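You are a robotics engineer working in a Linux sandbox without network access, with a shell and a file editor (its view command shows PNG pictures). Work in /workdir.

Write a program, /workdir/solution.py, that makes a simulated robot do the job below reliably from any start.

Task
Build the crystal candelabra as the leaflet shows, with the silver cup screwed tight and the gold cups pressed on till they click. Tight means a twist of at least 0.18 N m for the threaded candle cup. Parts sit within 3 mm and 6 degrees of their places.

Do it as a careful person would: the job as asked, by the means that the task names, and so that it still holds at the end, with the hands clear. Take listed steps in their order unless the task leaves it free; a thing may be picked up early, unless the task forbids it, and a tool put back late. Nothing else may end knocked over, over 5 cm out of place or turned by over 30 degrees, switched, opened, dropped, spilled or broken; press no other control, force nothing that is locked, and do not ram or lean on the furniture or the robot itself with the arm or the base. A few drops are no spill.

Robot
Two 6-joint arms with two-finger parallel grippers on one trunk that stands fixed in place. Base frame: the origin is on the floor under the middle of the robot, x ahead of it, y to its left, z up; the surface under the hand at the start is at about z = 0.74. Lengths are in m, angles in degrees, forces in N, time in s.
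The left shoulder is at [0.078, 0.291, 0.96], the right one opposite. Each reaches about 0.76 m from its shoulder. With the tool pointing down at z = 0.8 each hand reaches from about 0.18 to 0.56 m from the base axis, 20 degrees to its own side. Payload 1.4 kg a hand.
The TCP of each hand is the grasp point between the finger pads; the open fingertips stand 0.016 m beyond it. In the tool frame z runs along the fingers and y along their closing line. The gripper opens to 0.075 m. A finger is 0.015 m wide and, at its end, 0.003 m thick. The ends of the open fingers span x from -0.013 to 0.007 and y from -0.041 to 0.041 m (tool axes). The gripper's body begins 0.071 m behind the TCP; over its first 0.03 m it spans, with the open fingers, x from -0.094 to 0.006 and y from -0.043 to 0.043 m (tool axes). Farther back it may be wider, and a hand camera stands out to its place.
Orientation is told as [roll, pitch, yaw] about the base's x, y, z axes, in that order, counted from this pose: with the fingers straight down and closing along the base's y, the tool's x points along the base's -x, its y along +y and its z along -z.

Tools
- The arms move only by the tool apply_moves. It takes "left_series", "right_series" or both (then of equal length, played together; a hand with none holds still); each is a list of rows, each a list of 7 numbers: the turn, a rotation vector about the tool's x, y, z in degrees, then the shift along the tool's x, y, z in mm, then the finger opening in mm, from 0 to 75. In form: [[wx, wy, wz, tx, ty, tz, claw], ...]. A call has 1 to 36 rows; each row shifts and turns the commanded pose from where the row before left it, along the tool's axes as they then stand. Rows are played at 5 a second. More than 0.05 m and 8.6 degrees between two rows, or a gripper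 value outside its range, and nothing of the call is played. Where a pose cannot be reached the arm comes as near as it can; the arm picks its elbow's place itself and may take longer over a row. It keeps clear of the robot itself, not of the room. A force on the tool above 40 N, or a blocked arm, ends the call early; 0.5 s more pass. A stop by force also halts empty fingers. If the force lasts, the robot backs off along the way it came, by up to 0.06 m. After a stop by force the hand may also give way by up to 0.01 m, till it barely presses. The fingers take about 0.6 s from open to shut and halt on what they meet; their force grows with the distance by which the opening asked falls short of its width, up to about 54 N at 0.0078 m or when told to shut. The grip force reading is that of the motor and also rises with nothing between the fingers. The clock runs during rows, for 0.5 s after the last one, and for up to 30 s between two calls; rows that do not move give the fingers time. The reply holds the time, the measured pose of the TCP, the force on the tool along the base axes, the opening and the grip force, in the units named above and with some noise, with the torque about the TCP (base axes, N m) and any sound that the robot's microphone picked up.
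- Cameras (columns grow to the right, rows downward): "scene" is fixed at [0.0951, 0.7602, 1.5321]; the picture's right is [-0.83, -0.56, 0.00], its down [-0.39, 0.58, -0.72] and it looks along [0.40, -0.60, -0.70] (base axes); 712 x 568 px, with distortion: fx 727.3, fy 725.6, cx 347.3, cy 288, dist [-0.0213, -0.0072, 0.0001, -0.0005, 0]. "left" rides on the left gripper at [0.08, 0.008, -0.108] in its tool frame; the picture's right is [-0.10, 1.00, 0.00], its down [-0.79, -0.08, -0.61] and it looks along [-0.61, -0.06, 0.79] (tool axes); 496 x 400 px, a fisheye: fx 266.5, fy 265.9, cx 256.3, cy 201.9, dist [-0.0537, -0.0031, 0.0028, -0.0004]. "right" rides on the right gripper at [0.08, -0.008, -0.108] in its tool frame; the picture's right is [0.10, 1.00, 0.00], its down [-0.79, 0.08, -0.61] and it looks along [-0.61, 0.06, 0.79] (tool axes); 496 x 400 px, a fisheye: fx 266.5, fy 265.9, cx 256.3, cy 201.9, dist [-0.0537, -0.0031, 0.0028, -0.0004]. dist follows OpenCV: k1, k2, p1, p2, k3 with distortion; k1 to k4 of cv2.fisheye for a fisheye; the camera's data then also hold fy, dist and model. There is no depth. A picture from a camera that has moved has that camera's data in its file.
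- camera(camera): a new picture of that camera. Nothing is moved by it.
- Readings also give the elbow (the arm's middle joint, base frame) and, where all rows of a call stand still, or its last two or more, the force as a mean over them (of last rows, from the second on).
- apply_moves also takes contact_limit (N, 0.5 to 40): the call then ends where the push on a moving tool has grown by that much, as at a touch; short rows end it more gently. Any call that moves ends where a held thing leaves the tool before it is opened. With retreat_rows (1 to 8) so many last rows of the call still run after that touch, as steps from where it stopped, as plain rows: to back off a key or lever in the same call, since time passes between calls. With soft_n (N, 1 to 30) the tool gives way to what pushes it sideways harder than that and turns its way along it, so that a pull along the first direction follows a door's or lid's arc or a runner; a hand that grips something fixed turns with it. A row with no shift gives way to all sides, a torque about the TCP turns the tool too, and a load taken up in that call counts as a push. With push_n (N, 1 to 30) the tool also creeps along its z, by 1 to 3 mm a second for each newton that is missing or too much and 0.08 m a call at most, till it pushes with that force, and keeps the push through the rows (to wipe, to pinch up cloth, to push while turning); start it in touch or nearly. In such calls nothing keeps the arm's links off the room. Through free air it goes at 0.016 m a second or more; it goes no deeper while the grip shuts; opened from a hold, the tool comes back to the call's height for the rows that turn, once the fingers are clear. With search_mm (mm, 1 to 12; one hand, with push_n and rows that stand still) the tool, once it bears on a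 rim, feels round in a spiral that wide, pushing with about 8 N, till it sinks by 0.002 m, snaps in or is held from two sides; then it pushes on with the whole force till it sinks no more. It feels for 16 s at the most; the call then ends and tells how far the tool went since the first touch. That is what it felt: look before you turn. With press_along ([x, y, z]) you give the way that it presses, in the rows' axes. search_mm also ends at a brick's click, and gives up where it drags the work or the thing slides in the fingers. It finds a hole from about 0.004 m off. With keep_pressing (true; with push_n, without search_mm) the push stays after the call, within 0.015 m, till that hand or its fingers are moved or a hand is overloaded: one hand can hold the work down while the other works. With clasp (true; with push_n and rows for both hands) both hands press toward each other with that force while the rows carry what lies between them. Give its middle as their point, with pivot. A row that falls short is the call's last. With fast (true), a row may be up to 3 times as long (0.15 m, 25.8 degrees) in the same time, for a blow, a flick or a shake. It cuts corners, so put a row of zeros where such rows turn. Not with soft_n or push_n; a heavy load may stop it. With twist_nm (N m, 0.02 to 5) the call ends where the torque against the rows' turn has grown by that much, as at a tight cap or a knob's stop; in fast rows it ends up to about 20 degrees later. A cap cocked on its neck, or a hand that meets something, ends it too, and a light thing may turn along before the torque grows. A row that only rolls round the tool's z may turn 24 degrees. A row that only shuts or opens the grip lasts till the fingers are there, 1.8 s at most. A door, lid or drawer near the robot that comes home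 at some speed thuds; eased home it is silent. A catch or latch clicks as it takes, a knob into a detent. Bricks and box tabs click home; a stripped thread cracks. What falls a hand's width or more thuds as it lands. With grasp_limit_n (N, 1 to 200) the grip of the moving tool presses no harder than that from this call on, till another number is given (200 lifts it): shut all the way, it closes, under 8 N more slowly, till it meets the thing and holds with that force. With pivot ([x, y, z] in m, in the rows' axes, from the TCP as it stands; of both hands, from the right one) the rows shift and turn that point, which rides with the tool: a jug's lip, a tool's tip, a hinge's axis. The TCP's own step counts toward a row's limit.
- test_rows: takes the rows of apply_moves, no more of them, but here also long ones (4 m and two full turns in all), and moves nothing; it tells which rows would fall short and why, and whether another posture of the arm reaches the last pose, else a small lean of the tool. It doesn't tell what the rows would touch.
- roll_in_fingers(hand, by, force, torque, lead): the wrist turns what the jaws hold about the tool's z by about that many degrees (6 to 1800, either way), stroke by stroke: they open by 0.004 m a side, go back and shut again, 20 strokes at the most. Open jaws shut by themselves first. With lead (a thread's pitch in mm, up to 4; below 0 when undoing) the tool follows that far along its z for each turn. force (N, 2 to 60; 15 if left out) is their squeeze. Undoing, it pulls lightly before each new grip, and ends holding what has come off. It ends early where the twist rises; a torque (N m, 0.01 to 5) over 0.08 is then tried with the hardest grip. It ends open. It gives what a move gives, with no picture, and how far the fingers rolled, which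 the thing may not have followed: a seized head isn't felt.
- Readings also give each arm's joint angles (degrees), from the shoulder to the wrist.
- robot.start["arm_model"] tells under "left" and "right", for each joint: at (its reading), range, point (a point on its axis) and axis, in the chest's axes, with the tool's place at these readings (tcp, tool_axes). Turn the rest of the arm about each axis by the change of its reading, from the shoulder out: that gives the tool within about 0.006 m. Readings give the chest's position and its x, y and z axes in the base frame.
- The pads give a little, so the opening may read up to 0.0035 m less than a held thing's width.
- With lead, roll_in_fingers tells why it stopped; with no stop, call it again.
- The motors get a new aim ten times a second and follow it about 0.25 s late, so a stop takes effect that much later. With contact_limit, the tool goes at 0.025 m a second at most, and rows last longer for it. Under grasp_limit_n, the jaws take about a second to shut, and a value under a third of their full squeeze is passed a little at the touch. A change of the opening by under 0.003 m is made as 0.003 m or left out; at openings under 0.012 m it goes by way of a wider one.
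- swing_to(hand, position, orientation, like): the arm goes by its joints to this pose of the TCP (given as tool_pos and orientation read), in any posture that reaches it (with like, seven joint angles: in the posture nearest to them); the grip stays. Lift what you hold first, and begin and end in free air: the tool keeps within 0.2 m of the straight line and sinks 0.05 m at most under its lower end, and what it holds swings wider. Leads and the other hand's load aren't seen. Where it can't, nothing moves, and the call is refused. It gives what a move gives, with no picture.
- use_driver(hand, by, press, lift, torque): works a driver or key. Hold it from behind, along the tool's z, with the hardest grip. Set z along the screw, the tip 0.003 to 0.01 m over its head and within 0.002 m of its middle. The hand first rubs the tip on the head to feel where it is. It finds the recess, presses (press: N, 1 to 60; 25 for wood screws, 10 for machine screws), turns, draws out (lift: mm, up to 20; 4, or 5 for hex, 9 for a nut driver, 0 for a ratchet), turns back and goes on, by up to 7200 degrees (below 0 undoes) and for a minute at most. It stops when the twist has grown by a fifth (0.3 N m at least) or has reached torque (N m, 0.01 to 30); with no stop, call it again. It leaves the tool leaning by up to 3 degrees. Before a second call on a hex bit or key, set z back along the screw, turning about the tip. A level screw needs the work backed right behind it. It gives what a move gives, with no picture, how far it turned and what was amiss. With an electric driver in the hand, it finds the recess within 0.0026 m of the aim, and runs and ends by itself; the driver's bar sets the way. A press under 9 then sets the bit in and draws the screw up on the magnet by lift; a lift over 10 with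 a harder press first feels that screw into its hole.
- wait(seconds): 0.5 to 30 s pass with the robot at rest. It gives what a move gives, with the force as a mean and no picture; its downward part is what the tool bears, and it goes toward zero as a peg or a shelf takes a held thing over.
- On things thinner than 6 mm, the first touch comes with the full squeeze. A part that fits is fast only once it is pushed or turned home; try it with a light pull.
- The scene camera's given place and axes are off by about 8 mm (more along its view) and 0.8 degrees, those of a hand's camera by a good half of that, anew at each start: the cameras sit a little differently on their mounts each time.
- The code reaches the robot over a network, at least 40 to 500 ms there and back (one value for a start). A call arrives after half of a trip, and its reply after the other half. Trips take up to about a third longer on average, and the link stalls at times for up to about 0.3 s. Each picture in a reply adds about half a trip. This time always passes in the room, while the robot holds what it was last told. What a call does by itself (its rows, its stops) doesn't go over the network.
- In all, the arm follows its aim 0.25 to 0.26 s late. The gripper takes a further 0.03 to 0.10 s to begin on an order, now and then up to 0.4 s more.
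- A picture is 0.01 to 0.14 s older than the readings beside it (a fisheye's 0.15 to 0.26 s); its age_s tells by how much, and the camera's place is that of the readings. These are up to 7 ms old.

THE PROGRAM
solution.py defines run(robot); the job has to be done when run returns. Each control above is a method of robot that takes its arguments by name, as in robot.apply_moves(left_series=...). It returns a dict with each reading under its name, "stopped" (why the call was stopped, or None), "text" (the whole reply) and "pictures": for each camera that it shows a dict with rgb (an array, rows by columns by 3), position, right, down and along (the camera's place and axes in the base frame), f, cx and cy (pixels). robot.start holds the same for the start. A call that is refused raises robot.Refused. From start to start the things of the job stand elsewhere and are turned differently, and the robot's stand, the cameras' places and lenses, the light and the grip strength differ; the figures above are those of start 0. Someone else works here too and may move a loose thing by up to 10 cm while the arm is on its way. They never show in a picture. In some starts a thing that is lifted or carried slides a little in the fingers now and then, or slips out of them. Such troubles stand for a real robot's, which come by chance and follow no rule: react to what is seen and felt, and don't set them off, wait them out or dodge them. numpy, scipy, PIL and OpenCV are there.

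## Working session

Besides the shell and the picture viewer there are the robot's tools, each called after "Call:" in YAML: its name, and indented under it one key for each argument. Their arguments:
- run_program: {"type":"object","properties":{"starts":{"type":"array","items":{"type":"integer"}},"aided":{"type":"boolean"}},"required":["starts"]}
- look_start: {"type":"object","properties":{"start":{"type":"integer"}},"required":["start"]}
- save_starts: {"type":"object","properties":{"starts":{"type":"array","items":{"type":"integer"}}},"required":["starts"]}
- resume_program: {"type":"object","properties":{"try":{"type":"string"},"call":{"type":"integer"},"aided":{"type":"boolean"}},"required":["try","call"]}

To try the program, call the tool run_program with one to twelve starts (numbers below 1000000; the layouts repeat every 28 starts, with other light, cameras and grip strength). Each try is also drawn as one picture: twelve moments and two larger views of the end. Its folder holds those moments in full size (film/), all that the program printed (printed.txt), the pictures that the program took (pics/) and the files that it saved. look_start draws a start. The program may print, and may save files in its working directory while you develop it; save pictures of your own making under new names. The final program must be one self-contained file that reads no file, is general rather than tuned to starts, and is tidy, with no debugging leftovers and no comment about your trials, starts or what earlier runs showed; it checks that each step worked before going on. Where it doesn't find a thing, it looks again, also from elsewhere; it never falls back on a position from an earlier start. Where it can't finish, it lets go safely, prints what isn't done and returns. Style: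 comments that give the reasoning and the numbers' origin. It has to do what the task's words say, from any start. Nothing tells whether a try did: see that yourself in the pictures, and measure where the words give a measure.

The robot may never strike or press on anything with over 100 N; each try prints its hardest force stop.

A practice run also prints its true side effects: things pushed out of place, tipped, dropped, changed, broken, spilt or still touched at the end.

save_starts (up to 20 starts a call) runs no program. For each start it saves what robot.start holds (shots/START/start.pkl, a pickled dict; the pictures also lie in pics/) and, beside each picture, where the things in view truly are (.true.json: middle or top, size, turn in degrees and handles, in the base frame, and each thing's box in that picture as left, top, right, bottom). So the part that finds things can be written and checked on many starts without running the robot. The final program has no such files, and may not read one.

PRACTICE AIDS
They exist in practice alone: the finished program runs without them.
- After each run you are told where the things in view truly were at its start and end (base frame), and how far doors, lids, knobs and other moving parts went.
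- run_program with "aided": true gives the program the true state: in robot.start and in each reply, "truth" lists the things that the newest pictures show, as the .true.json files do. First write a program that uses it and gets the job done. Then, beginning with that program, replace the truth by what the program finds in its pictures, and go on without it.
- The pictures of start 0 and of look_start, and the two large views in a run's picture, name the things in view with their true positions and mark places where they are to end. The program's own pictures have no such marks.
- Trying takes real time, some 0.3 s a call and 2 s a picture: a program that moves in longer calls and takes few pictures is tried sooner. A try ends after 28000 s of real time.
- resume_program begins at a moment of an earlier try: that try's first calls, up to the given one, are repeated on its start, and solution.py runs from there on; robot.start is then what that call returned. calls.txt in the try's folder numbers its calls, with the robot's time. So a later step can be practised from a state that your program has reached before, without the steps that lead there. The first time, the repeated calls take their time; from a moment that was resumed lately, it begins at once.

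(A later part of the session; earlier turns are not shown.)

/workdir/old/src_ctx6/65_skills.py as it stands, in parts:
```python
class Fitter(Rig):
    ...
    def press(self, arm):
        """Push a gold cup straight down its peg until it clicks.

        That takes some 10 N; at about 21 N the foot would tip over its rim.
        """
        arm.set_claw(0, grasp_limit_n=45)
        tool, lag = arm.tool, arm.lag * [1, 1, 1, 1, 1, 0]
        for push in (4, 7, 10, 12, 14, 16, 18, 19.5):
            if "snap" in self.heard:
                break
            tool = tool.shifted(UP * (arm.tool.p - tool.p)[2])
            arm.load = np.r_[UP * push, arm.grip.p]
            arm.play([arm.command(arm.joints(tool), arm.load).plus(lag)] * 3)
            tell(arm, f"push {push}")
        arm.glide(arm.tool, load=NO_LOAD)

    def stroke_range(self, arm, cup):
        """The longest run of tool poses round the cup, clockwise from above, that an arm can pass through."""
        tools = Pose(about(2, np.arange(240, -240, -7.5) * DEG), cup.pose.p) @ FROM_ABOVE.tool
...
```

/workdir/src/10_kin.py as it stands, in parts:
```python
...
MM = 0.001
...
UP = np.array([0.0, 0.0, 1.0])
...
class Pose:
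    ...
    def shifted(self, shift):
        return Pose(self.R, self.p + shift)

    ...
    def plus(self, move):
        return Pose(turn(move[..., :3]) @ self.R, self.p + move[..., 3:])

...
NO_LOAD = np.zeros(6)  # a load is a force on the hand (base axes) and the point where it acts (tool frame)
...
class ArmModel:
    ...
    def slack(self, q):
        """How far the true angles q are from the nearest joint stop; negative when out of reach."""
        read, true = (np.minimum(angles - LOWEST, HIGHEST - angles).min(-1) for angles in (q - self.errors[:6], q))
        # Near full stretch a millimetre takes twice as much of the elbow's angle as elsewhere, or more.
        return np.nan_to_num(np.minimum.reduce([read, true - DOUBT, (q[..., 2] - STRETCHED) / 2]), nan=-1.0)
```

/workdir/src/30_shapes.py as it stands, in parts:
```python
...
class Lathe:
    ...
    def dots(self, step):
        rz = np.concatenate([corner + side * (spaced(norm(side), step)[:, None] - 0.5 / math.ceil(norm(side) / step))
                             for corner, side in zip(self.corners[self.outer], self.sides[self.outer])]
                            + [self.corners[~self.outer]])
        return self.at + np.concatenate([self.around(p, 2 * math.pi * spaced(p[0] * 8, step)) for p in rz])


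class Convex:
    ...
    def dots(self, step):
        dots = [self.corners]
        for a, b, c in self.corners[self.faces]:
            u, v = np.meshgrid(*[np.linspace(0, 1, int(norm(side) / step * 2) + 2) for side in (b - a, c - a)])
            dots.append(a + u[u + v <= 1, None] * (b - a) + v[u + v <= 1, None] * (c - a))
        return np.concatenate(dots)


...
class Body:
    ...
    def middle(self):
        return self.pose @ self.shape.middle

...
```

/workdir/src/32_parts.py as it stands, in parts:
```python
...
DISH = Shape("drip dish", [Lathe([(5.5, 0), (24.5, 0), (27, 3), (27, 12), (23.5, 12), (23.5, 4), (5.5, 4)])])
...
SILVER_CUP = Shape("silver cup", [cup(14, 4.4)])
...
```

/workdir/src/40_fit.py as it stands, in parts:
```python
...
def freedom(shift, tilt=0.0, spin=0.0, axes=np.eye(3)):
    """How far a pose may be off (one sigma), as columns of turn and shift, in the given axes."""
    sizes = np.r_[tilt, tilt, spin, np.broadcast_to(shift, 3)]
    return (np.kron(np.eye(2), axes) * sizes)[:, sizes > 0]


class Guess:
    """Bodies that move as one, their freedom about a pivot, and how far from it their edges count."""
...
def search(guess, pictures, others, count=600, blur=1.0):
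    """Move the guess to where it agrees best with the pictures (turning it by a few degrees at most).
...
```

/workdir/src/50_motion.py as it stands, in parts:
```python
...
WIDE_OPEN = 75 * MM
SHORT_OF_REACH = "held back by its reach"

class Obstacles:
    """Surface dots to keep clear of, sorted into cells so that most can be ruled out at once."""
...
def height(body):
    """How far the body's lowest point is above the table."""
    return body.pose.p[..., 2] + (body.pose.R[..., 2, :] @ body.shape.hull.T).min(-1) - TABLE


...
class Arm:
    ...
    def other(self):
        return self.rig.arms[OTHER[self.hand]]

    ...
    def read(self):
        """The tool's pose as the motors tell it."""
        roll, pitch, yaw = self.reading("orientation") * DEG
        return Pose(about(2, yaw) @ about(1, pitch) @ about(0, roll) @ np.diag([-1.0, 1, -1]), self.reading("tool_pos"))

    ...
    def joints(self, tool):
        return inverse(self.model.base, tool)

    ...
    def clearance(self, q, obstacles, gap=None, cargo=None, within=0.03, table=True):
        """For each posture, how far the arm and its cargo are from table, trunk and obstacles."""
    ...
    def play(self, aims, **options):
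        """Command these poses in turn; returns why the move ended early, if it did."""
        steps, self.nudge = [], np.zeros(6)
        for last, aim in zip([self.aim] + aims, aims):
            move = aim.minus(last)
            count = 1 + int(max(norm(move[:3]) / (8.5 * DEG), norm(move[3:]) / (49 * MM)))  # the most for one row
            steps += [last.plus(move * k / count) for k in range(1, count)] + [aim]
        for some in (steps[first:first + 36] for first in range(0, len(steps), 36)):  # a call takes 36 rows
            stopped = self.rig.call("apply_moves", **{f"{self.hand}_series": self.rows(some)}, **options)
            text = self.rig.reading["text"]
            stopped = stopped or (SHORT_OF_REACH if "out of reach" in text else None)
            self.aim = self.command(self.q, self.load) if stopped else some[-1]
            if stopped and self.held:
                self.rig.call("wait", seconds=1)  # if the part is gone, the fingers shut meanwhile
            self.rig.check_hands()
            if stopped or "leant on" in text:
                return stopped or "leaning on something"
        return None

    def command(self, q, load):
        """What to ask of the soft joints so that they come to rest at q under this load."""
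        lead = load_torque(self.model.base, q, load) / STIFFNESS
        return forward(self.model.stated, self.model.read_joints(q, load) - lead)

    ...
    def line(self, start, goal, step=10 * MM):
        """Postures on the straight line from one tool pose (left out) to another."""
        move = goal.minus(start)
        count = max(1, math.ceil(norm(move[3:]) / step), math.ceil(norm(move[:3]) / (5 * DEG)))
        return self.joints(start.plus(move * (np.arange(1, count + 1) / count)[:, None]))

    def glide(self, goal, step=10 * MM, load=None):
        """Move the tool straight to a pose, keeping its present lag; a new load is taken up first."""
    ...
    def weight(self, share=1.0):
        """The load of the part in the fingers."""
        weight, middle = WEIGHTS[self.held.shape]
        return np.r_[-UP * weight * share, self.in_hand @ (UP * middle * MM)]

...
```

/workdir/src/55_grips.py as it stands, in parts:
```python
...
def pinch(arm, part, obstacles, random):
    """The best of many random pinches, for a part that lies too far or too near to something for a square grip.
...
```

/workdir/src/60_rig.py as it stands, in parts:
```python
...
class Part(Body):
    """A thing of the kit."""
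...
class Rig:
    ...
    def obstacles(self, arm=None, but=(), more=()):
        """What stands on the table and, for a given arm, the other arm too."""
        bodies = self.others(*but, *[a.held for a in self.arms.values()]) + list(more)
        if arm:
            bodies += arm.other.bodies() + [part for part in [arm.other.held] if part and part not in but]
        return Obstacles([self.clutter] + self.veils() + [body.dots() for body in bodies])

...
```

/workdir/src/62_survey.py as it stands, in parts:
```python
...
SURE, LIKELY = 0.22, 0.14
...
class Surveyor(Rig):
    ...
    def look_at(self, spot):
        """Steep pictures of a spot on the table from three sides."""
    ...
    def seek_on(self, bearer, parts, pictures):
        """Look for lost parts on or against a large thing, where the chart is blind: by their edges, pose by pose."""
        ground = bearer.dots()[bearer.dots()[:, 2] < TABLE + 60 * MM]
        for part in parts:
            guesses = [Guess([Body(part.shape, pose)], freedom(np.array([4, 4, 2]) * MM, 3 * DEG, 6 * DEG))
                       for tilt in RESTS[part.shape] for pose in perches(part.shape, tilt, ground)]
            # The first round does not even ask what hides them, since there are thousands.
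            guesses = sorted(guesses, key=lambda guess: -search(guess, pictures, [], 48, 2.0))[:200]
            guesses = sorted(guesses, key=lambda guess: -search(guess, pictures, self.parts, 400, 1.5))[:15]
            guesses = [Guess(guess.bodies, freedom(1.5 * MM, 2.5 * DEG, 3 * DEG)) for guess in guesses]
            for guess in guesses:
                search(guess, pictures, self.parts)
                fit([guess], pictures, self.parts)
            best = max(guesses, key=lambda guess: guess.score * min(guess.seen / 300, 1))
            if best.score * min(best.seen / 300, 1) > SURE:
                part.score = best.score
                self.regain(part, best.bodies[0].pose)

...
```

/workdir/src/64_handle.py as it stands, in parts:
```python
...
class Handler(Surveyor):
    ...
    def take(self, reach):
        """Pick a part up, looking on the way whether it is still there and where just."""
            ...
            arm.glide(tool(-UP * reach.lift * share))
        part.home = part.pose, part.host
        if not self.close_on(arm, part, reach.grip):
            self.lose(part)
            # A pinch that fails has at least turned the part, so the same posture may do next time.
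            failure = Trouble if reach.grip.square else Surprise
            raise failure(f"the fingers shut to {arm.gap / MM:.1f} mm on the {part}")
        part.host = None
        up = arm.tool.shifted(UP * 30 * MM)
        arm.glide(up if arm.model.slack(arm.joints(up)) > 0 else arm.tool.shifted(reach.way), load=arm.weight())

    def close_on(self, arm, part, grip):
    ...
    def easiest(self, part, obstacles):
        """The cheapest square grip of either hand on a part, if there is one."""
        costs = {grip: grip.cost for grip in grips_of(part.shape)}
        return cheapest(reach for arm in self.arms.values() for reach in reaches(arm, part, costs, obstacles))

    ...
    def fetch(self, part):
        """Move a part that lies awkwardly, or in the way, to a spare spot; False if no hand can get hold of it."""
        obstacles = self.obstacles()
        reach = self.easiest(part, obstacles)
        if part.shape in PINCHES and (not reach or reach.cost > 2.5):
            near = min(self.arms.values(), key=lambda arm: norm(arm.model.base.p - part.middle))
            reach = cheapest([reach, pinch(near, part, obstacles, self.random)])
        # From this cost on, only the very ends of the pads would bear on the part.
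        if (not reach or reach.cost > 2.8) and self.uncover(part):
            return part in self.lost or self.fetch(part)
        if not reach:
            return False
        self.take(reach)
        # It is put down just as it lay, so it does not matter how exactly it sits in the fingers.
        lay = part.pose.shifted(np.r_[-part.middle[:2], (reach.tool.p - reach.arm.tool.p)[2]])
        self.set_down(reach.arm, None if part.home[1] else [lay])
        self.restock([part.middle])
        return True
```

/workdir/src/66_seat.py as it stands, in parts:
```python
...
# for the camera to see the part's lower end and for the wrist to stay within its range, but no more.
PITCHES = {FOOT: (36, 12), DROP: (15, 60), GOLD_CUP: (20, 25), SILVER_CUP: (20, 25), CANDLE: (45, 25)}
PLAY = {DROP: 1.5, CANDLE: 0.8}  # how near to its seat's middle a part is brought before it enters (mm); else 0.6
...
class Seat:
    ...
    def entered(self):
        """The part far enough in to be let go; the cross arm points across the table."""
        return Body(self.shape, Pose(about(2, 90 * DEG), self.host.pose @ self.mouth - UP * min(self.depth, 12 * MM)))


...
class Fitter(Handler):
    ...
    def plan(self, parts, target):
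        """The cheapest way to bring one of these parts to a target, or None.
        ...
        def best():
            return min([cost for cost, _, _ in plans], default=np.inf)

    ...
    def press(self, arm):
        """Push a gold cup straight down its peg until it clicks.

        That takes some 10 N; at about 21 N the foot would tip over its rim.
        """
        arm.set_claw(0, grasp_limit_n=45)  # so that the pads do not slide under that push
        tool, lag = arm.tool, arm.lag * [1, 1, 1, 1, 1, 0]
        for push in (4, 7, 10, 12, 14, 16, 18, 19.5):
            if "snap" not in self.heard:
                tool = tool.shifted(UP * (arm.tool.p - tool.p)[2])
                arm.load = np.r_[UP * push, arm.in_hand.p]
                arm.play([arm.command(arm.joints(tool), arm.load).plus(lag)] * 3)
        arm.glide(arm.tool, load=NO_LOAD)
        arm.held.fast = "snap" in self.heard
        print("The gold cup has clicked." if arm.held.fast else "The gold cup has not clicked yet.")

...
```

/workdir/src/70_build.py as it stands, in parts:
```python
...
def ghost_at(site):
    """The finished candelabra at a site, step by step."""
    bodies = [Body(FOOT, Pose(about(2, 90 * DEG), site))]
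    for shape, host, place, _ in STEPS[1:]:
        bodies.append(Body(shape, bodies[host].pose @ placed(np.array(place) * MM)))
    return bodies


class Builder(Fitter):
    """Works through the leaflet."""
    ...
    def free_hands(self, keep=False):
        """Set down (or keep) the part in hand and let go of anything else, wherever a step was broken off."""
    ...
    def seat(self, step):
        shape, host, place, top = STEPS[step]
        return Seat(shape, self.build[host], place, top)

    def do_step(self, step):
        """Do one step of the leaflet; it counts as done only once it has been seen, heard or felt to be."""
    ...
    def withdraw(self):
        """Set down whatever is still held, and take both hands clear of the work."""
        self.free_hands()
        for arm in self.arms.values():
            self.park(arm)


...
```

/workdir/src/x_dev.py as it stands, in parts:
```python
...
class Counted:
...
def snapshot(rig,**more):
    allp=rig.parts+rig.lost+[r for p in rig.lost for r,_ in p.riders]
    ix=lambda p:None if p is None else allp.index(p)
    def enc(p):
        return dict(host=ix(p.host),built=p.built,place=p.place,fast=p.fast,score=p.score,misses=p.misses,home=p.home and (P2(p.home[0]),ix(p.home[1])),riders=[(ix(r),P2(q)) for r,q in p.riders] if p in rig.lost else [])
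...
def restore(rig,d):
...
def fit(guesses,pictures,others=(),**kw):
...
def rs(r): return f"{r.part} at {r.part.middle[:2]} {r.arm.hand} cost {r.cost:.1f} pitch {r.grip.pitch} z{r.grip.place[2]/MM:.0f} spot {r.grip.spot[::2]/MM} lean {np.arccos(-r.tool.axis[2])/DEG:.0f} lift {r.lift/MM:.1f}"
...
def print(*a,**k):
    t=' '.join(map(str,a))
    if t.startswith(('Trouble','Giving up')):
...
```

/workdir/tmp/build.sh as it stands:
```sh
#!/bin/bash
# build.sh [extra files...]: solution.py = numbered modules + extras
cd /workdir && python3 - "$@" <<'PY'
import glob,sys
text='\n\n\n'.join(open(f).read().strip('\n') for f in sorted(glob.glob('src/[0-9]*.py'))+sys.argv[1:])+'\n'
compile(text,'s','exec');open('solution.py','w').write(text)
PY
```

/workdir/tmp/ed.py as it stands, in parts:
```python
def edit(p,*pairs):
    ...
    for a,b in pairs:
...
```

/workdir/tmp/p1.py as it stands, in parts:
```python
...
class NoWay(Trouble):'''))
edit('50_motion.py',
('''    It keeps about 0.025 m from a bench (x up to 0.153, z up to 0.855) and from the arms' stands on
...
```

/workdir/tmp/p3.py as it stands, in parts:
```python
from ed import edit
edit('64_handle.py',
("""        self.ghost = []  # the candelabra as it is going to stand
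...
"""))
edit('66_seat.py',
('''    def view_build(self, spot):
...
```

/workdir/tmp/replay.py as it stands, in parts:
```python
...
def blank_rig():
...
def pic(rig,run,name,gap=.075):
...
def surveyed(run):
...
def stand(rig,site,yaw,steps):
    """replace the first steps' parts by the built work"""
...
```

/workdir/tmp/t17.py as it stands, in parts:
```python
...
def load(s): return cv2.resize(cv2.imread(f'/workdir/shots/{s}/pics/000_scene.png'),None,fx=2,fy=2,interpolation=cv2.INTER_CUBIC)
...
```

```bash
cd /workdir; cat runs/065_start1019/printed.txt | cut -c1-330 | head -50
```

```text
[922] play None load 0.0 cup [ 0.56 -1.58  1.14] tilt 0.5 F [-0.3  0.   1.1] aim-read [-0.23  0.41 -0.15]
[922] lower 1.2 short 0.1 lag [-0.23  0.4  -0.14] z 141.4
[923] play None load 0.0 cup [ 0.78 -1.44  1.35] tilt 0.4 F [-0.6  1.1  0.8] aim-read [-0.53  0.31 -0.35]
[924] play None load 4.0 cup [ 0.11 -2.33  2.15] tilt 0.7 F [ 0.5 -0.7  2.7] aim-read [ -4.81   7.1  -16.05]
[925] play None load 7.0 cup [-0.03 -2.99  2.73] tilt 0.5 F [ 1.3 -2.3  4.9] aim-read [ -8.9   13.05 -26.86]
[926] play None load 10.0 cup [-0.41 -2.95  2.38] tilt 0.8 F [ 3.6 -4.3  5.7] aim-read [-12.94  18.55 -36.57]
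[927] play None load 12.0 cup [-0.59 -2.95  1.91] tilt 0.7 F [ 2.5 -3.4  8.2] aim-read [-16.04  22.76 -43.3 ]
   [928] apply_moves: left hand out of reach, approached as far as the arm can: row 1 (row 1: the arm would meet the robot's body; short by 0.008 m and 2.0 degrees)
[929] play held back by its reach load 14.0 cup [-1.39 -4.24  2.52] tilt 0.9 F [ 1.4 -1.6 11. ] aim-read [-19.79  25.72 -50.72]
   [930] apply_moves: left hand out of reach, approached as far as the arm can: row 1 (row 1: the arm would meet the robot's body; short by 0.011 m and 2.0 degrees)
   [931] wait: heard: snap
[931] play held back by its reach load 16.0 cup [-1.13 -4.77  3.06] tilt 1.0 F [ 2.3 -4.3  9.2] aim-read [-23.03  30.38 -56.96]
[932] play None load 0.0 cup [-0.19 -1.47  1.64] tilt 0.4 F [-1.1  0.5 -5.4] aim-read [-0.74 -2.7   1.92]
The gold cup has clicked.
[933] play None load 0.0 cup None tilt None F [-1.4  1.8 -0.4] aim-read [ -4.24   2.2  -12.68]
```

```bash
cd /workdir; sed -n 655,680p runs/064_start1016/calls.txt | cut -c1-220; cat runs/064_start1016/printed.txt | head -20; ls runs/064_start1016/pics | grep png | awk -F_ '$1>640 && $1<740' | tr '\n' ' '; grep -h "leant on" runs/0[4-6]*/printed.txt | sed 's/\[[0-9]*\]//' | cut -c1-260 | sort | uniq -c | sort -rn | head -5
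```

```text
655 963.0 s apply_moves
656 964.2 s apply_moves
657 965.2 s apply_moves
658 966.9 s apply_moves
659 968.5 s apply_moves
660 969.6 s wait
661 969.8 s camera
662 972.5 s apply_moves
663 974.1 s wait
664 974.9 s apply_moves
665 976.1 s apply_moves
666 977.8 s apply_moves
667 978.6 s apply_moves
668 983.1 s apply_moves
669 984.3 s wait
670 984.4 s camera
671 987.0 s apply_moves
672 988.1 s wait
673 988.2 s camera
674 990.9 s apply_moves
675 992.0 s wait
676 992.1 s camera
677 996.9 s apply_moves
678 998.0 s wait
679 998.1 s camera
680 999.5 s apply_moves
Trouble: the drip dish slipped out of the left hand.
Trouble: the drip dish does not lie quite as was thought.
Trouble: no drip dish is to be found.
Trouble: no drip dish is to be found.
Trouble: no drip dish is to be found.
Trouble: no drip dish is to be found.
Trouble: no drip dish is to be found.
Trouble: no drip dish is to be found.
Trouble: no drip dish is to be found.
Trouble: no drip dish is to be found.
Giving up: too many tries have failed.
Not done: 1 x drip dish, 1 x silver cup, 2 x gold cup, 3 x candle
641_left.png 646_left.png 647_right.png 651_left.png 652_right.png 658_left.png 659_right.png 664_left.png 665_right.png 669_right.png 672_right.png 678_right.png 682_right.png 683_left.png 686_right.png 687_left.png 694_right.png 695_left.png 700_right.png 701_left.png 705_left.png 708_left.png 715_left.png 724_left.png 728_left.png 731_left.png 734_right.png 737_right.png       2     apply_moves: the left forearm leant on something, up to 15 N
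      1     apply_moves: the right forearm leant on something, up to 14 N
      1     apply_moves: the left forearm leant on something, up to 9 N
      1     apply_moves: the left forearm leant on something, up to 8 N
      1     apply_moves: the left forearm leant on something, up to 7 N
```

```bash
cd /workdir/tmp; cat ed.py; cat > e_18a.py <<'EOF'
from ed import edit
edit('66_seat.py',
('''GOLD_CUP: (20, 25), SILVER_CUP''','''GOLD_CUP: (20, 20), SILVER_CUP'''),
('''            if "snap" not in self.heard:
                tool = tool.shifted(UP * (arm.tool.p - tool.p)[2])
                arm.load = np.r_[UP * push, arm.in_hand.p]
                arm.play([arm.command(arm.joints(tool), arm.load).plus(lag)] * 3)
''','''            if "snap" in self.heard:
                break
            tool = tool.shifted(UP * (arm.tool.p - tool.p)[2])
            reached, arm.load = arm.load, np.r_[UP * push, arm.in_hand.p]
            if stopped := arm.play([arm.command(arm.joints(tool), arm.load).plus(lag)] * 3):
                # The command has not got that far, and to take back more than it has would lift the cup off again.
                arm.load = reached if stopped in (SHORT_OF_REACH, LEANING) else NO_LOAD
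                arm.aim = arm.command(arm.q, arm.load)
                break
'''))
edit('50_motion.py',
('''SHORT_OF_REACH = "held back by its reach"''','''SHORT_OF_REACH, LEANING = "held back by its reach", "leaning on something"'''),
('''return stopped or "leaning on something"''','''return stopped or LEANING'''))
edit('62_survey.py',
('''            if best.score * min(best.seen / 300, 1) > SURE:
''','''            # Among so many poses, and with no colours to go by, a wrong one gets up to 0.3.
            if best.score * min(best.seen / 300, 1) > 0.33:
'''))
EOF
python3 e_18a.py; cd ..; grep -n "leant on" runs/0[4-6]*/printed.txt | cut -c1-200; sed -n 690,735p runs/064_start1016/calls.txt | tr '\n' ';'; cat tmp/sheet3.py
```

```text
def edit(p,*pairs):
    p='/workdir/src/'+p;s=open(p).read()
    for a,b in pairs:
        assert s.count(a)==1,(p,a,s.count(a))
        s=s.replace(a,b)
    open(p,'w').write(s)
runs/041_start13/printed.txt:45:   [149] apply_moves: the left forearm leant on something, up to 15 N
runs/041_start13/printed.txt:46:   [150] apply_moves: the left forearm leant on something, up to 22 N
runs/041_start13/printed.txt:47:   [151] apply_moves: the left forearm leant on something, up to 14 N
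runs/041_start13/printed.txt:48:   [152] apply_moves: the left forearm leant on something, up to 9 N
runs/041_start13/printed.txt:49:   [153] apply_moves: the left forearm leant on something, up to 8 N
runs/041_start13/printed.txt:50:   [154] apply_moves: the left forearm leant on something, up to 7 N
runs/045_start12/printed.txt:49:   [156] apply_moves: the right forearm leant on something, up to 14 N
runs/051_start41/printed.txt:45:   [150] apply_moves: the left forearm leant on something, up to 15 N
runs/051_start41/printed.txt:46:   [151] apply_moves: the left forearm leant on something, up to 28 N
runs/051_start41/printed.txt:47:   [152] apply_moves: the left forearm leant on something, up to 40 N | hardest press of base, trunk or arm so far: 40 N | stops so far: 1 | stopped in row 4 (left hand
runs/051_start41/printed.txt:48:   [153] apply_moves: the left forearm leant on something, up to 25 N | hardest press of base, trunk or arm so far: 40 N | stops so far: 1
runs/051_start41/printed.txt:49:   [154] apply_moves: the left forearm leant on something, up to 38 N | hardest press of base, trunk or arm so far: 40 N | stops so far: 1
runs/051_start41/printed.txt:50:   [155] apply_moves: the left forearm leant on something, up to 39 N | hardest press of base, trunk or arm so far: 40 N | stops so far: 1
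runs/052_start41/printed.txt:8:   [145] apply_moves: right hand out of reach, approached as far as the arm can: row 6 (row 6: the arm would meet the robot's body; short by 0.004 m and 2.0 degrees) | t
690 1012.5 s wait;691 1012.7 s camera;692 1015.9 s apply_moves;693 1017.1 s wait;694 1017.2 s camera;695 1022.7 s apply_moves;696 1023.9 s wait;697 1024.0 s camera;698 1025.4 s apply_moves;699 1026.5 s wait;700 1026.7 s camera;701 1028.0 s apply_moves;702 1029.3 s apply_moves;703 1030.3 s apply_moves;704 1032.2 s apply_moves;705 1033.8 s apply_moves;706 1034.9 s wait;707 1035.0 s camera;708 1038.7 s apply_moves;709 1045.1 s apply_moves;710 1047.0 s apply_moves;711 1048.2 s wait;712 1048.3 s camera;713 1048.5 s camera;714 1050.7 s apply_moves;715 1051.8 s wait;716 1052.0 s camera;717 1052.1 s camera;718 1053.5 s apply_moves;719 1054.9 s apply_moves;720 1055.8 s apply_moves;721 1057.0 s apply_moves;722 1058.1 s wait;723 1058.2 s camera;724 1058.4 s camera;725 1060.7 s apply_moves;726 1061.8 s wait;727 1061.9 s camera;728 1062.1 s camera;729 1064.4 s apply_moves;730 1065.7 s apply_moves;731 1066.8 s wait;732 1066.9 s camera;733 1067.1 s camera;734 1068.3 s apply_moves;735 1069.4 s apply_moves;import sys,glob,os
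from PIL import Image, ImageDraw
run,a,b=sys.argv[1],int(sys.argv[2]),int(sys.argv[3]); c=int(sys.argv[4]) if len(sys.argv)>4 else 4
fs=sorted([f for f in glob.glob(f'runs/{run}/pics/*.png') if a<=int(os.path.basename(f).split('_')[0])<=b],key=lambda f:int(os.path.basename(f).split('_')[0]))
n=len(fs); r=(n+c-1)//c; W=1560//c; H=int(W*300/496)
im=Image.new('RGB',(c*W,r*H))
for i,f in enumerate(fs):
    t=Image.open(f).convert('RGB').rotate(180).crop((0,100,496,400)).resize((W,H)); ImageDraw.Draw(t).text((3,3),os.path.basename(f),fill=(255,255,0)); im.paste(t,((i%c)*W,(i//c)*H))
im.save('tmp/a.png'); print(n)
```

```bash
cd /workdir/tmp; cat > e_18b.py <<'EOF'
from ed import edit
edit('64_handle.py',
('''        up = arm.tool.shifted(UP * 30 * MM)
        arm.glide(up if arm.model.slack(arm.joints(up)) > 0 else arm.tool.shifted(reach.way), load=arm.weight())
''','''        # It is lifted straight up, unless that is out of reach or the work is over the hand.
        up, work = arm.tool.shifted(UP * 30 * MM), Obstacles([other.dots() for other in self.parts if other.built])
        q = arm.line(arm.tool, up)
        free = arm.model.slack(q).min() > 0 and arm.clearance(q, work, table=False).min() > 0
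        arm.glide(up if free else arm.tool.shifted(reach.way), load=arm.weight())
'''),
('''        self.take(reach)
        # It is put down just as it lay, so it does not matter how exactly it sits in the fingers.
        lay = part.pose.shifted(np.r_[-part.middle[:2], (reach.tool.p - reach.arm.tool.p)[2]])
''','''        perch = height(part)
        self.take(reach)
        # It is put down just as it lay, so it does not matter how exactly it sits in the fingers.
        lay = part.pose.shifted(np.r_[-part.middle[:2], (reach.tool.p - reach.arm.tool.p)[2] - perch])
'''))
EOF
python3 e_18b.py; cd ..; grep -n "def slack" -A8 src/10_kin.py
cat > tmp/mk1016.py <<'EOF'
__name__='x'; exec(open('/workdir/tmp/replay.py').read())
run='064_start1016'; rig=surveyed(run)
pics=[]
for n in ('724_left','728_left','731_left'): rig.reading=dict(blank_rig().reading); pics.append(pic(rig,run,n))
print([(str(p),p.middle.round(3).tolist()) for p in rig.parts])
stand(rig,np.array([0.412,0.1225]),90,range(12))
g=Guess(list(rig.build.values()),freedom([2*MM,2*MM,0])); search(g,pics,[]); fit([g],pics,[]); print('work',rig.build[0].pose.p,g.score)
rig.ghost=ghost_at(rig.build[0].pose.p)
part=Part(DISH); rig.lost=[part]
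d=snapshot(rig); del d['reading']; d['n']=667; pickle.dump(d,open('tmp/st1016.pkl','wb'))
rig.seek_on(rig.build[0],[part],pics); print(rig.lost,part.pose.p,part.pose.axis,height(part))
t=time.time(); print('easiest',(lambda r:r and rs(r))(rig.easiest(part,rig.obstacles())),time.time()-t)
t=time.time(); pl=rig.plan([part],rig.seat(12).entered()); print('plan',pl and (pl[0],rs(pl[1]),bool(pl[2])),time.time()-t)
for a in rig.arms.values():
    t=time.time(); print('pinch',(lambda r:r and rs(r))(pinch(a,part,rig.obstacles(),rig.random)),time.time()-t)
EOF
export OMP_NUM_THREADS=1 OPENBLAS_NUM_THREADS=1; cat tmp/lib.py | head -20; python3 tmp/mk1016.py
```

```text
293:    def slack(self, q):
294-        """How far the true angles q are from the nearest joint stop; negative when out of reach."""
295-        read, true = (np.minimum(angles - LOWEST, HIGHEST - angles).min(-1) for angles in (q - self.errors[:6], q))
296-        # Near full stretch a millimetre takes twice as much of the elbow's angle as elsewhere, or more.
297-        return np.nan_to_num(np.minimum.reduce([read, true - DOUBT, (q[..., 2] - STRETCHED) / 2]), nan=-1.0)
298-
299-
import glob,pickle,sys,time
sys.path.insert(0,'/workdir/tmp')
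from sheet import sheet
for _f in sorted(glob.glob('/workdir/src/[0-9]*.py')): exec(compile(open(_f).read(),_f,'exec'))
np.set_printoptions(precision=2,suppress=True,linewidth=170)
def overlay(p,bodies,others=(),size=400,zoom=None,centre=None,gain=1.3,draw=True):
    """crop round the bodies with their model edges"""
    c=p.project(bodies[0].middle if centre is None else centre)
    r=zoom or max(14,1.25*bodies[0].shape.radius*p.focal[0]/norm(bodies[0].middle-p.camera.p))
    k=size/(2*r);M=np.array([[-k,0,size/2+k*c[0]],[0,-k,size/2+k*c[1]]])
    im=cv2.warpAffine(np.clip(p.rgb*gain,0,255).astype('u1'),M,(size,size),flags=cv2.INTER_CUBIC)
    if draw:
        pts,t,w=visible_edges(bodies,p,list(others))
        for x in p.project(pts)@M[:,:2].T+M[:,2]: cv2.circle(im,(int(x[0]*8),int(x[1]*8)),8,(0,255,0),-1,cv2.LINE_AA,3)
    return im
exec(open('/workdir/src/x_dev.py').read().split("DEV={")[0].split("def overlay")[0])
class _R:
    def __init__(s,reading): s.start=reading;s.n=0
def raw(run,n,cls=None):
    """rig and picture as they were at that picture of a dev run"""
[('empty block', [0.532, 0.275, 0.768]), ('foot', [0.459, 0.002, 0.825]), ('candle block', [0.514, -0.287, 0.753]), ('candle', [0.501, -0.348, 0.798]), ('candle', [0.514, -0.287, 0.798]), ('candle', [0.528, -0.227, 0.798]), ('cross arm', [0.371, 0.329, 0.761]), ('drip dish', [0.251, -0.088, 0.746]), ('small ball', [0.324, 0.131, 0.755]), ('drip dish', [0.328, -0.447, 0.746]), ('spacer ring', [0.339, -0.201, 0.747]), ('drip dish', [0.505, -0.124, 0.746]), ('large ball', [0.355, -0.133, 0.757]), ('gold cup', [0.337, -0.067, 0.754]), ('drop', [0.328, 0.058, 0.746]), ('large ball', [0.663, 0.272, 0.757]), ('drop', [0.631, 0.374, 0.746]), ('drop', [0.592, 0.112, 0.746]), ('gold cup', [0.428, -0.31, 0.754]), ('drop',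 [0.58, 0.196, 0.746]), ('silver cup', [0.35, -0.281, 0.754])]
work [0.41 0.12 0.74] 0.349589252360234
[] [0.36 0.06 0.75] [-0.25 -0.26  0.93] -8.942331676142778e-06Traceback (most recent call last):
  File "/workdir/tmp/mk1016.py", line 12, in <module>
    t=time.time(); print('easiest',(lambda r:r and rs(r))(rig.easiest(part,rig.obstacles())),time.time()-t)
                                   ~~~~~~~~~~~~~~~~~~~~~~^^^^^^^^^^^^^^^^^^^^^^^^^^^^^^^^^^^
  File "/workdir/tmp/mk1016.py", line 12, in <lambda>
    t=time.time(); print('easiest',(lambda r:r and rs(r))(rig.easiest(part,rig.obstacles())),time.time()-t)
                                                   ^^
NameError: name 'rs' is not defined. Did you mean: 'r'?
```

```bash
cd /workdir; export OMP_NUM_THREADS=1 OPENBLAS_NUM_THREADS=1; sed -i "1a exec([l for l in open('/workdir/src/x_dev.py') if l.startswith('def rs(')][0])" tmp/mk1016.py; python3 tmp/mk1016.py | tail -5
cat > tmp/x_dish.py <<'EOF'
def run(robot):
    b=Builder(Counted(robot)); restore(b,pickle.load(open('/workdir/tmp/st1016.pkl','rb')))
    for a in b.arms.values(): a.aim=a.command(a.q,a.load); a.claw=a.gap if a.gap>.003 else 0
    b.free_hands()
    foot=b.build[0]
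    b.seek_on(foot,list(b.lost),b.look_at(foot.middle))
    print('lost',[str(p) for p in b.lost])
    try: b.do_step(12)
    except Exception: traceback.print_exc(file=sys.stdout)
    b.withdraw()
EOF
tmp/build.sh src/x_dev.py tmp/x_dish.py
```

```text
[] [0.36 0.06 0.75] [-0.25 -0.26  0.93] -8.942331676142778e-06
easiest drip dish at [0.36 0.06] left cost 0.7 pitch -12 z8 spot [1.  9.5] lean 33 lift 0.0 0.38509464263916016
plan (np.float64(2.0221629897952145), 'drip dish at [0.36 0.06] left cost 2.0 pitch 12 z8 spot [ 3.  11.5] lean 11 lift 0.0', False) 0.8851783275604248
pinch drip dish at [0.36 0.06] left cost 0.9 pitch None z7 spot [-0.07  8.17] lean 37 lift 0.0 1.0380711555480957
pinch drip dish at [0.36 0.06] right cost 0.9 pitch None z8 spot [0.3  9.09] lean 52 lift 1.2 3.2009756565093994
```

Call:
resume_program:
  try: "064_start1016"
  call: 667

```text
start 1016: the program ran to its end; ended at 1057 s after 47 calls; force stops 0; side effects: none; picture: runs/066_start1016/film.png
truly, at the start (base frame, m): candelabra foot middle [0.466, -0.003, 0.825], turned -86.0 degrees; large crystal ball middle [0.67, 0.268, 0.757], turned -123.0 degrees; spacer ring middle [0.346, -0.205, 0.747], turned 101.0 degrees; large crystal ball middle [0.362, -0.137, 0.757], turned -98.0 degrees; cross arm middle [0.378, 0.324, 0.761], turned 84.0 degrees; small crystal ball middle [0.332, 0.126, 0.755], turned 129.0 degrees; drip dish middle [0.258, -0.092, 0.746], turned -110.0 degrees; drip dish middle [0.512, -0.129, 0.746], turned -96.0 degrees; drip dish middle [0.334, -0.452, 0.746], turned 106.0 degrees; taper candle middle [0.535, -0.232, 0.798], turned -103.0 degrees; taper candle middle [0.521, -0.293, 0.798], turned -103.0 degrees; taper candle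 middle [0.507, -0.353, 0.798], turned -103.0 degrees; crystal drop middle [0.638, 0.368, 0.746], turned 58.0 degrees; crystal drop middle [0.336, 0.053, 0.746], turned -74.0 degrees; crystal drop middle [0.6, 0.107, 0.746], turned -70.0 degrees; crystal drop middle [0.587, 0.192, 0.746], turned 33.0 degrees
truly, at the end (base frame, m): candelabra foot middle [0.419, 0.118, 0.825], turned -65.0 degrees; large crystal ball middle [0.419, 0.118, 0.831], turned -155.0 degrees; spacer ring middle [0.418, 0.118, 0.807], turned 133.0 degrees; large crystal ball middle [0.419, 0.119, 0.783], turned -68.0 degrees; cross arm middle [0.419, 0.119, 0.869], turned 90.0 degrees; small crystal ball middle [0.419, 0.119, 0.879], turned 72.0 degrees; drip dish middle [0.419, -0.002, 0.882], turned 52.0 degrees; drip dish middle [0.419, 0.119, 0.9], turned -64.0 degrees; drip dish middle [0.334, -0.452, 0.746], turned 106.0 degrees; taper candle middle [0.535, -0.232, 0.798], turned -103.0 degrees; taper candle middle [0.521, -0.293, 0.798], turned -103.0 degrees; taper candle middle [0.507, -0.353, 0.798], turned -103.0 degrees; crystal drop middle [0.418, 0.058, 0.841], turned -33.0 degrees; crystal drop middle [0.418, 0.179, 0.841], turned -94.0 degrees; crystal drop middle [0.48, 0.12, 0.841], turned 9.0 degrees; crystal drop middle [0.359, 0.119, 0.841], turned 104.0 degrees
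 -0.03] r=[-0.03 -0.76 -0.25]
   fit@[672, 675, 678] drip dish s=0.45 n=556 d=[-0.11  0.19 -0.88] r=[ 0.51 -2.05 -0.47]
   fit@[672, 675, 678] drip dish s=0.44 n=557 d=[0.2  0.17 0.13] r=[2.7  1.45 1.21]
   fit@[672, 675, 678] drip dish s=0.46 n=546 d=[ 0.68  0.27 -0.35] r=[-1.4  -0.64 -0.61]
   fit@[672, 675, 678] drip dish s=0.36 n=617 d=[-0.62 -0.1  -1.07] r=[ 0.59 -0.44  0.22]
[678] regain drip dish [0.36 0.06 0.76] [-0.25 -0.26  0.93] 0.61
lost []
##### 12 drip dish
[678] TAKE drip dish at [0.36 0.06] left cost 2.0 pitch 12 z8 spot [ 3.  11.5] lean 11 lift 0.0
   fit@[681] candle block s=0.00 n=0 d=[0. 0. 0.] r=[0. 0. 0.]
   fit@[681] drip dish s=0.67 n=450 d=[ 0.51 -2.    0.  ] r=[0.  0.  1.1]
   fit@[684] candle block s=0.00 n=0 d=[0. 0. 0.] r=[0. 0. 0.]
   fit@[684] drip dish s=0.53 n=423 d=[ 0.82 -0.85  0.  ] r=[ 0.    0.   -0.18]
[687] closed True 53.2 lag [-1.08  0.05 -1.17]
   fit@[690] drip dish s=0.48 n=471 d=[ 0.41 -0.12  0.58] r=[ 0.24 -0.3  -0.01]
[692] line_up left [-0.  0.  0.]
   fit@[694, 695] foot s=0.46 n=1533 d=[-0.75 -0.43  0.49] r=[0. 0. 0.]; cross arm s=0.37 n=2046 d=[-0.07 -0.19 -0.22] r=[-0.03 -0.35 -0.43]
   fit@[694, 695, 695] drip dish s=0.44 n=1109 d=[-0.26  0.6  -0.01] r=[-0.52  1.1   0.01]
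   fit@[694, 695, 695] drip dish s=0.44 n=1103 d=[-0.18  0.33  0.31] r=[-0.7  -0.56  0.03]
   fit@[694, 695, 695] drip dish s=0.45 n=1098 d=[-0.1   0.24  0.08] r=[-0.54 -0.42  0.02]
   fit@[694, 695, 695] drip dish s=0.23 n=1197 d=[-0.3   0.61  0.47] r=[0.5  0.16 0.06]
   fit@[694, 695] drip dish s=0.46 n=866 d=[0.03 0.11 0.17] r=[ 0.28 -0.22  0.  ]; cross arm s=0.36 n=365 d=[-0.06 -0.03  0.17] r=[0. 0. 0.]
   fit@[698, 699] drip dish s=0.44 n=871 d=[-0.1  -0.17  0.39] r=[ 0.4 -0.3 -0. ]; cross arm s=0.28 n=254 d=[-0.06  0.19  0.15] r=[0. 0. 0.]
[699] lined [-0.16 -0.16  3.1 ] tilt 0.5
[700] lower 6.1 short 0.5 lag [-1.21  1.16  0.82] z 146.0
[701] lower 5.5 short 1.0 lag [-1.82  1.92 -0.27] z 141.6
   fit@[703, 704] drip dish s=0.48 n=839 d=[-0.05 -0.01 -0.06] r=[ 0.06 -0.02  0.  ]
[704] entered drip dish 0.44
[705] lower 6.0 short 0.1 lag [-1.84  3.17 -0.4 ] z 135.6
   fit@[709, 710] foot s=0.47 n=1604 d=[-0.72  0.11  0.64] r=[0. 0. 0.]; cross arm s=0.37 n=1681 d=[-0.57 -0.06 -0.01] r=[-0.03 -0.3   0.73]
   fit@[709, 710] drip dish s=0.51 n=982 d=[-0.37 -0.6   0.08] r=[-0.08 -0.22  0.  ]; cross arm s=0.46 n=325 d=[-0.07  0.13  0.34] r=[0. 0. 0.]
[710] locate drip dish 0.51 [-0.28 -0.73 -0.26] 0.5
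== checkpoint 13 at call 710 t=1046.2
```

```bash
cd /workdir; cat src/32_parts.py; sed -n 1,60p src/10_kin.py | head -5; grep -n "STRETCHED\|DOUBT\|LOWEST" src/10_kin.py; ls tmp | grep -i "1017"; grep -n "def gripper" -B32 -A12 src/*.py | grep -v x_ | cut -d: -f2- | cut -c1-140 | sed 's/^src[^ ]*py-//' | head -0
```

```text
# ======================================================================================
# The kit and the robot as shapes
# ======================================================================================

# The kit's parts, each upright as in the leaflet with its lowest point at the origin. The sections
# (mm) are fitted to close-up pictures of the parts, good to about 0.3 mm.

def bead(radius, height):
    """A faceted ball with flat ends and a bore."""
    end, belt = (0.52 * radius, 0), (0.87 * radius, 0.2 * height)
    half = [(4.4, 0), end, belt]
    return Lathe(half + [(radius, height / 2)] + [(r, height - z) for r, z in half[::-1]])


def cup(stem, bore):
    """A candle cup on a stem of this length."""
    return Lathe([(bore, 0), (9, 0), (9, stem), (14.5, stem + 5), (14.5, stem + 27), (12.5, stem + 27),
                  (11, stem + 22), (11, stem + 5), (0, stem + 5), (0, stem + 2), (3.8, stem + 2), (3.8, 1.5)])


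ROD_TOP = 170
FOOT = Shape("foot", [Lathe([(0, 0), (66, 0), (66, 9.5), (61.5, 12.7), (20, 19.3), (14, 26), (0, 26)]),
                      Lathe([(0, 20), (3.6, 20), (3.6, ROD_TOP - 1.7), (2.4, ROD_TOP), (0, ROD_TOP)])], 4)
LARGE_BALL = Shape("large ball", [bead(21, 34)])
SMALL_BALL = Shape("small ball", [bead(18, 30)])
RING = Shape("spacer ring", [Lathe([(5.7, 0), (10.5, 0), (14, 2.2), (14, 11.8), (10.5, 14), (5.7, 14), (4.4, 12),
                                    (4.4, 2)])])
DISH = Shape("drip dish", [Lathe([(5.5, 0), (24.5, 0), (27, 3), (27, 12), (23.5, 12), (23.5, 4), (5.5, 4)])])
DROP = Shape("drop", [Lathe([(0, 0), (4.2, 13), (4, 47), (8, 47), (8, 57), (5, 60), (3.5, 60), (2.5, 62.5),
                             (0, 62.5)])], 2)
GOLD_CUP = Shape("gold cup", [cup(8, 5.3)])
SILVER_CUP = Shape("silver cup", [cup(14, 4.4)])
CANDLE = Shape("candle", [Lathe([(0, 0), (10.2, 0), (10.2, 89), (1.5, 89), (4, 95), (0, 106)])])
# The cross arm has a post with a peg at either end, and four eyes for the drops.
POST = [(0, 0), (12.8, 0), (12.8, 10), (7.3, 15), (7.3, 19), (12, 25), (12, 28), (3.9, 28), (3.9, 39.5), (2.3, 42),
        (0, 42)]
POSTS = np.array([(120, 0, 0), (-120, 0, 0)])
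EYES = np.array([(60, 0, 0), (-60, 0, 0), (0, 60, 0), (0, -60, 0)])
CROSS_ARM = Shape("cross arm", [
    Lathe([(5.6, 0), (14, 0), (14, 16), (5.6, 16), (4.4, 14), (4.4, 2)]), *[Lathe(POST, at) for at in POSTS],
    *[Lathe([(6.2, 0), (10.5, 0), (10.5, 10), (6.2, 10)], at) for at in EYES],
    *[Convex.box((s * a, s * b), (-5.3, 5.3), (0, 10)) for s in (1, -1) for a, b in ((11, 53), (67, 110))],
    *[Convex.box((-5.3, 5.3), (s * 11, s * 53), (0, 10)) for s in (1, -1)]])
# The two wooden blocks that belong to the kit's packing: an empty one, and the one that the candles stand in.
EMPTY_BLOCK = Shape("empty block", [Convex.box((-100, 100), (-22, 22), (0, 56))], 5)
CANDLE_BLOCK = Shape("candle block", [Convex.box((-95, 95), (-27, 27), (0, 26))], 5)
CANDLE_HOLES = np.array([(-62, 0, 5), (0, 0, 5), (62, 0, 5)])

# Weight (N) and the height of its middle (mm), from the arm's lag with the part in hand.
WEIGHTS = {FOOT: (13.5, 9), LARGE_BALL: (0.8, 17), SMALL_BALL: (0.5, 15), RING: (0.4, 7), DISH: (0.3, 4),
           DROP: (0.2, 47), GOLD_CUP: (0.5, 16), SILVER_CUP: (0.5, 20), CANDLE: (0.25, 42), CROSS_ARM: (3.0, 8)}

# The gripper in the tool frame (mm), carved from pictures that each hand took of the other. A finger
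# is given with its pad at y = 0, as rows of height, back edge, front edge and thickness.
FINGER_ROWS = (((16, -2, 7, 3), (0, -17.5, 7.3, 6.5)), ((0, -17.5, 7.3, 6.5), (-40, -64, 8, 23), (-55, -90, 8, 29)),
               ((-55, -90, 8, 29), (-70, -90, 8, 29)))
FINGERS = [Shape("finger", [Convex([(x, s * y, z) for z, back, front, thick in rows for x in (back, front)
                                    for y in (0, thick)]) for rows in FINGER_ROWS], 5) for s in (1, -1)]
PALM = Shape("palm", [Convex.box((-95, 7), (-44, 44), (-88, -69)), Convex.box((-95, -35), (-44, 44), (-69, -56)),
                      Lathe([(0, -205), (31, -205), (31, -84), (0, -84)], (-44, 0, 0))], 8)
CAMERA = {hand: Shape("camera", [Convex.box((74, 101), np.array([-13, 13]) + 8 * side, (-134, -107)),
                                 Convex.box((-15, 76), np.array([-5, 5]) + 8 * side, (-126, -114))], 6)
          for hand, side in SIDE.items()}


def gripper(hand, tool, gap):
    """The bodies of a hand at a tool pose, fingers first."""
    half = tool.R[..., 1] * np.asarray(gap)[..., None] / 2
    fingers = [Body(shape, tool.shifted(side * half)) for shape, side in zip(FINGERS, (1, -1))]
    return fingers + [Body(PALM, tool), Body(CAMERA[hand], tool)]


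# Hulls of the upper arm, the forearm and the wrist with its motor, each in its link's axes (mm); they are some
# 5 mm larger than the links show in the other hand's pictures.
LINK_SHAPES = {1: Shape("upper arm", [Convex.box((-40, 40), (-48, 48), (-40, 304))], 15),
               2: Shape("forearm", [Convex([(x + a, y, z + b) for x, z in ((0, 0), (50, 60), (245, 60))
                                            for a in (-36, 36) for b in (-36, 36) for y in (-40, 40)])], 12),
               3: Shape("wrist", [Convex([(x, y, z) for x, z in ((-34, -34), (-34, 36), (28, 98), (108, 98), (108, -34))
                                          for y in (-36, 36)])], 10)}

# ======================================================================================
# Small helpers. Lengths are metres and angles radians unless a name says otherwise.
# ======================================================================================

MM = 0.001
154:LOWEST = np.array([-148, -88, -88, -88, -88, -118]) * DEG
158:DOUBT = 2 * DEG
160:STRETCHED = -66 * DEG
295:        read, true = (np.minimum(angles - LOWEST, HIGHEST - angles).min(-1) for angles in (q - self.errors[:6], q))
297:        return np.nan_to_num(np.minimum.reduce([read, true - DOUBT, (q[..., 2] - STRETCHED) / 2]), nan=-1.0)
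```

```bash
cd /workdir; sed -n 225,262p runs/064_start1017/calls.txt | tr '\n' ';'; cat runs/064_start1017/printed.txt | head; ls runs | grep -E "start(9|37|65|1017)$"; for r in $(ls runs | grep -E "start(9|37|65)$"); do echo $r; grep -a "TAKE large ball at \[0.7" -A12 runs/$r/printed.txt | grep -a "TAKE\|closed\|glide" | cut -c1-200; done
```

```text
225 323.5 s apply_moves;226 324.5 s apply_moves;227 325.5 s apply_moves;228 326.7 s apply_moves;229 328.1 s apply_moves;230 329.2 s wait;231 329.3 s camera;232 329.5 s camera;233 331.9 s apply_moves;234 334.1 s apply_moves;235 335.1 s apply_moves;236 336.7 s apply_moves;237 337.8 s wait;238 337.9 s camera;239 338.0 s camera;240 360.7 s apply_moves;241 361.8 s wait;242 361.9 s camera;243 363.3 s apply_moves;244 364.4 s wait;245 364.5 s camera;246 366.0 s apply_moves;247 367.2 s apply_moves;248 368.2 s apply_moves;249 369.3 s apply_moves;250 370.3 s apply_moves;251 371.3 s apply_moves;252 372.3 s apply_moves;253 374.8 s apply_moves;254 375.6 s apply_moves;255 376.8 s apply_moves;256 378.4 s apply_moves;257 379.2 s apply_moves;258 381.7 s apply_moves;259 387.4 s apply_moves;260 388.5 s wait;261 388.6 s camera;262 390.6 s apply_moves;Trouble: the foot slipped out of the right hand.
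Trouble: the fingers shut to 0.0 mm on the large ball.
Trouble: no hand can get hold of the large ball.
Trouble: no hand can get hold of the large ball.
Trouble: no hand can get hold of the large ball.
Trouble: no hand can get hold of the large ball.
Trouble: no hand can get hold of the large ball.
Trouble: no hand can get hold of the large ball.
Trouble: no hand can get hold of the large ball.
Trouble: no hand can get hold of the large ball.
030_start9
031_start9
039_start9
049_start37
050_start37
051_start65
064_start1017
030_start9
031_start9
039_start9
[149] TAKE large ball at [0.78 0.16] left cost 5.2 pitch None z21 spot [ 0.02 13.94] lean 61 lift 3.0
[159] closed True 35.8 lag [-1.05  0.51 -2.29]
049_start37
050_start37
[212] TAKE large ball at [0.78 0.16] left cost 10.7 pitch None z21 spot [ 3.73 13.9 ] lean 62 lift 0.0
[221] closed True 38.4 lag [-0.72  0.78 -3.16]
051_start65
[207] TAKE large ball at [0.78 0.16] left cost 5.1 pitch None z21 spot [ 2.44 11.47] lean 62 lift 3.3
[220] closed True 39.9 lag [-1.01  0.65 -2.87]
```

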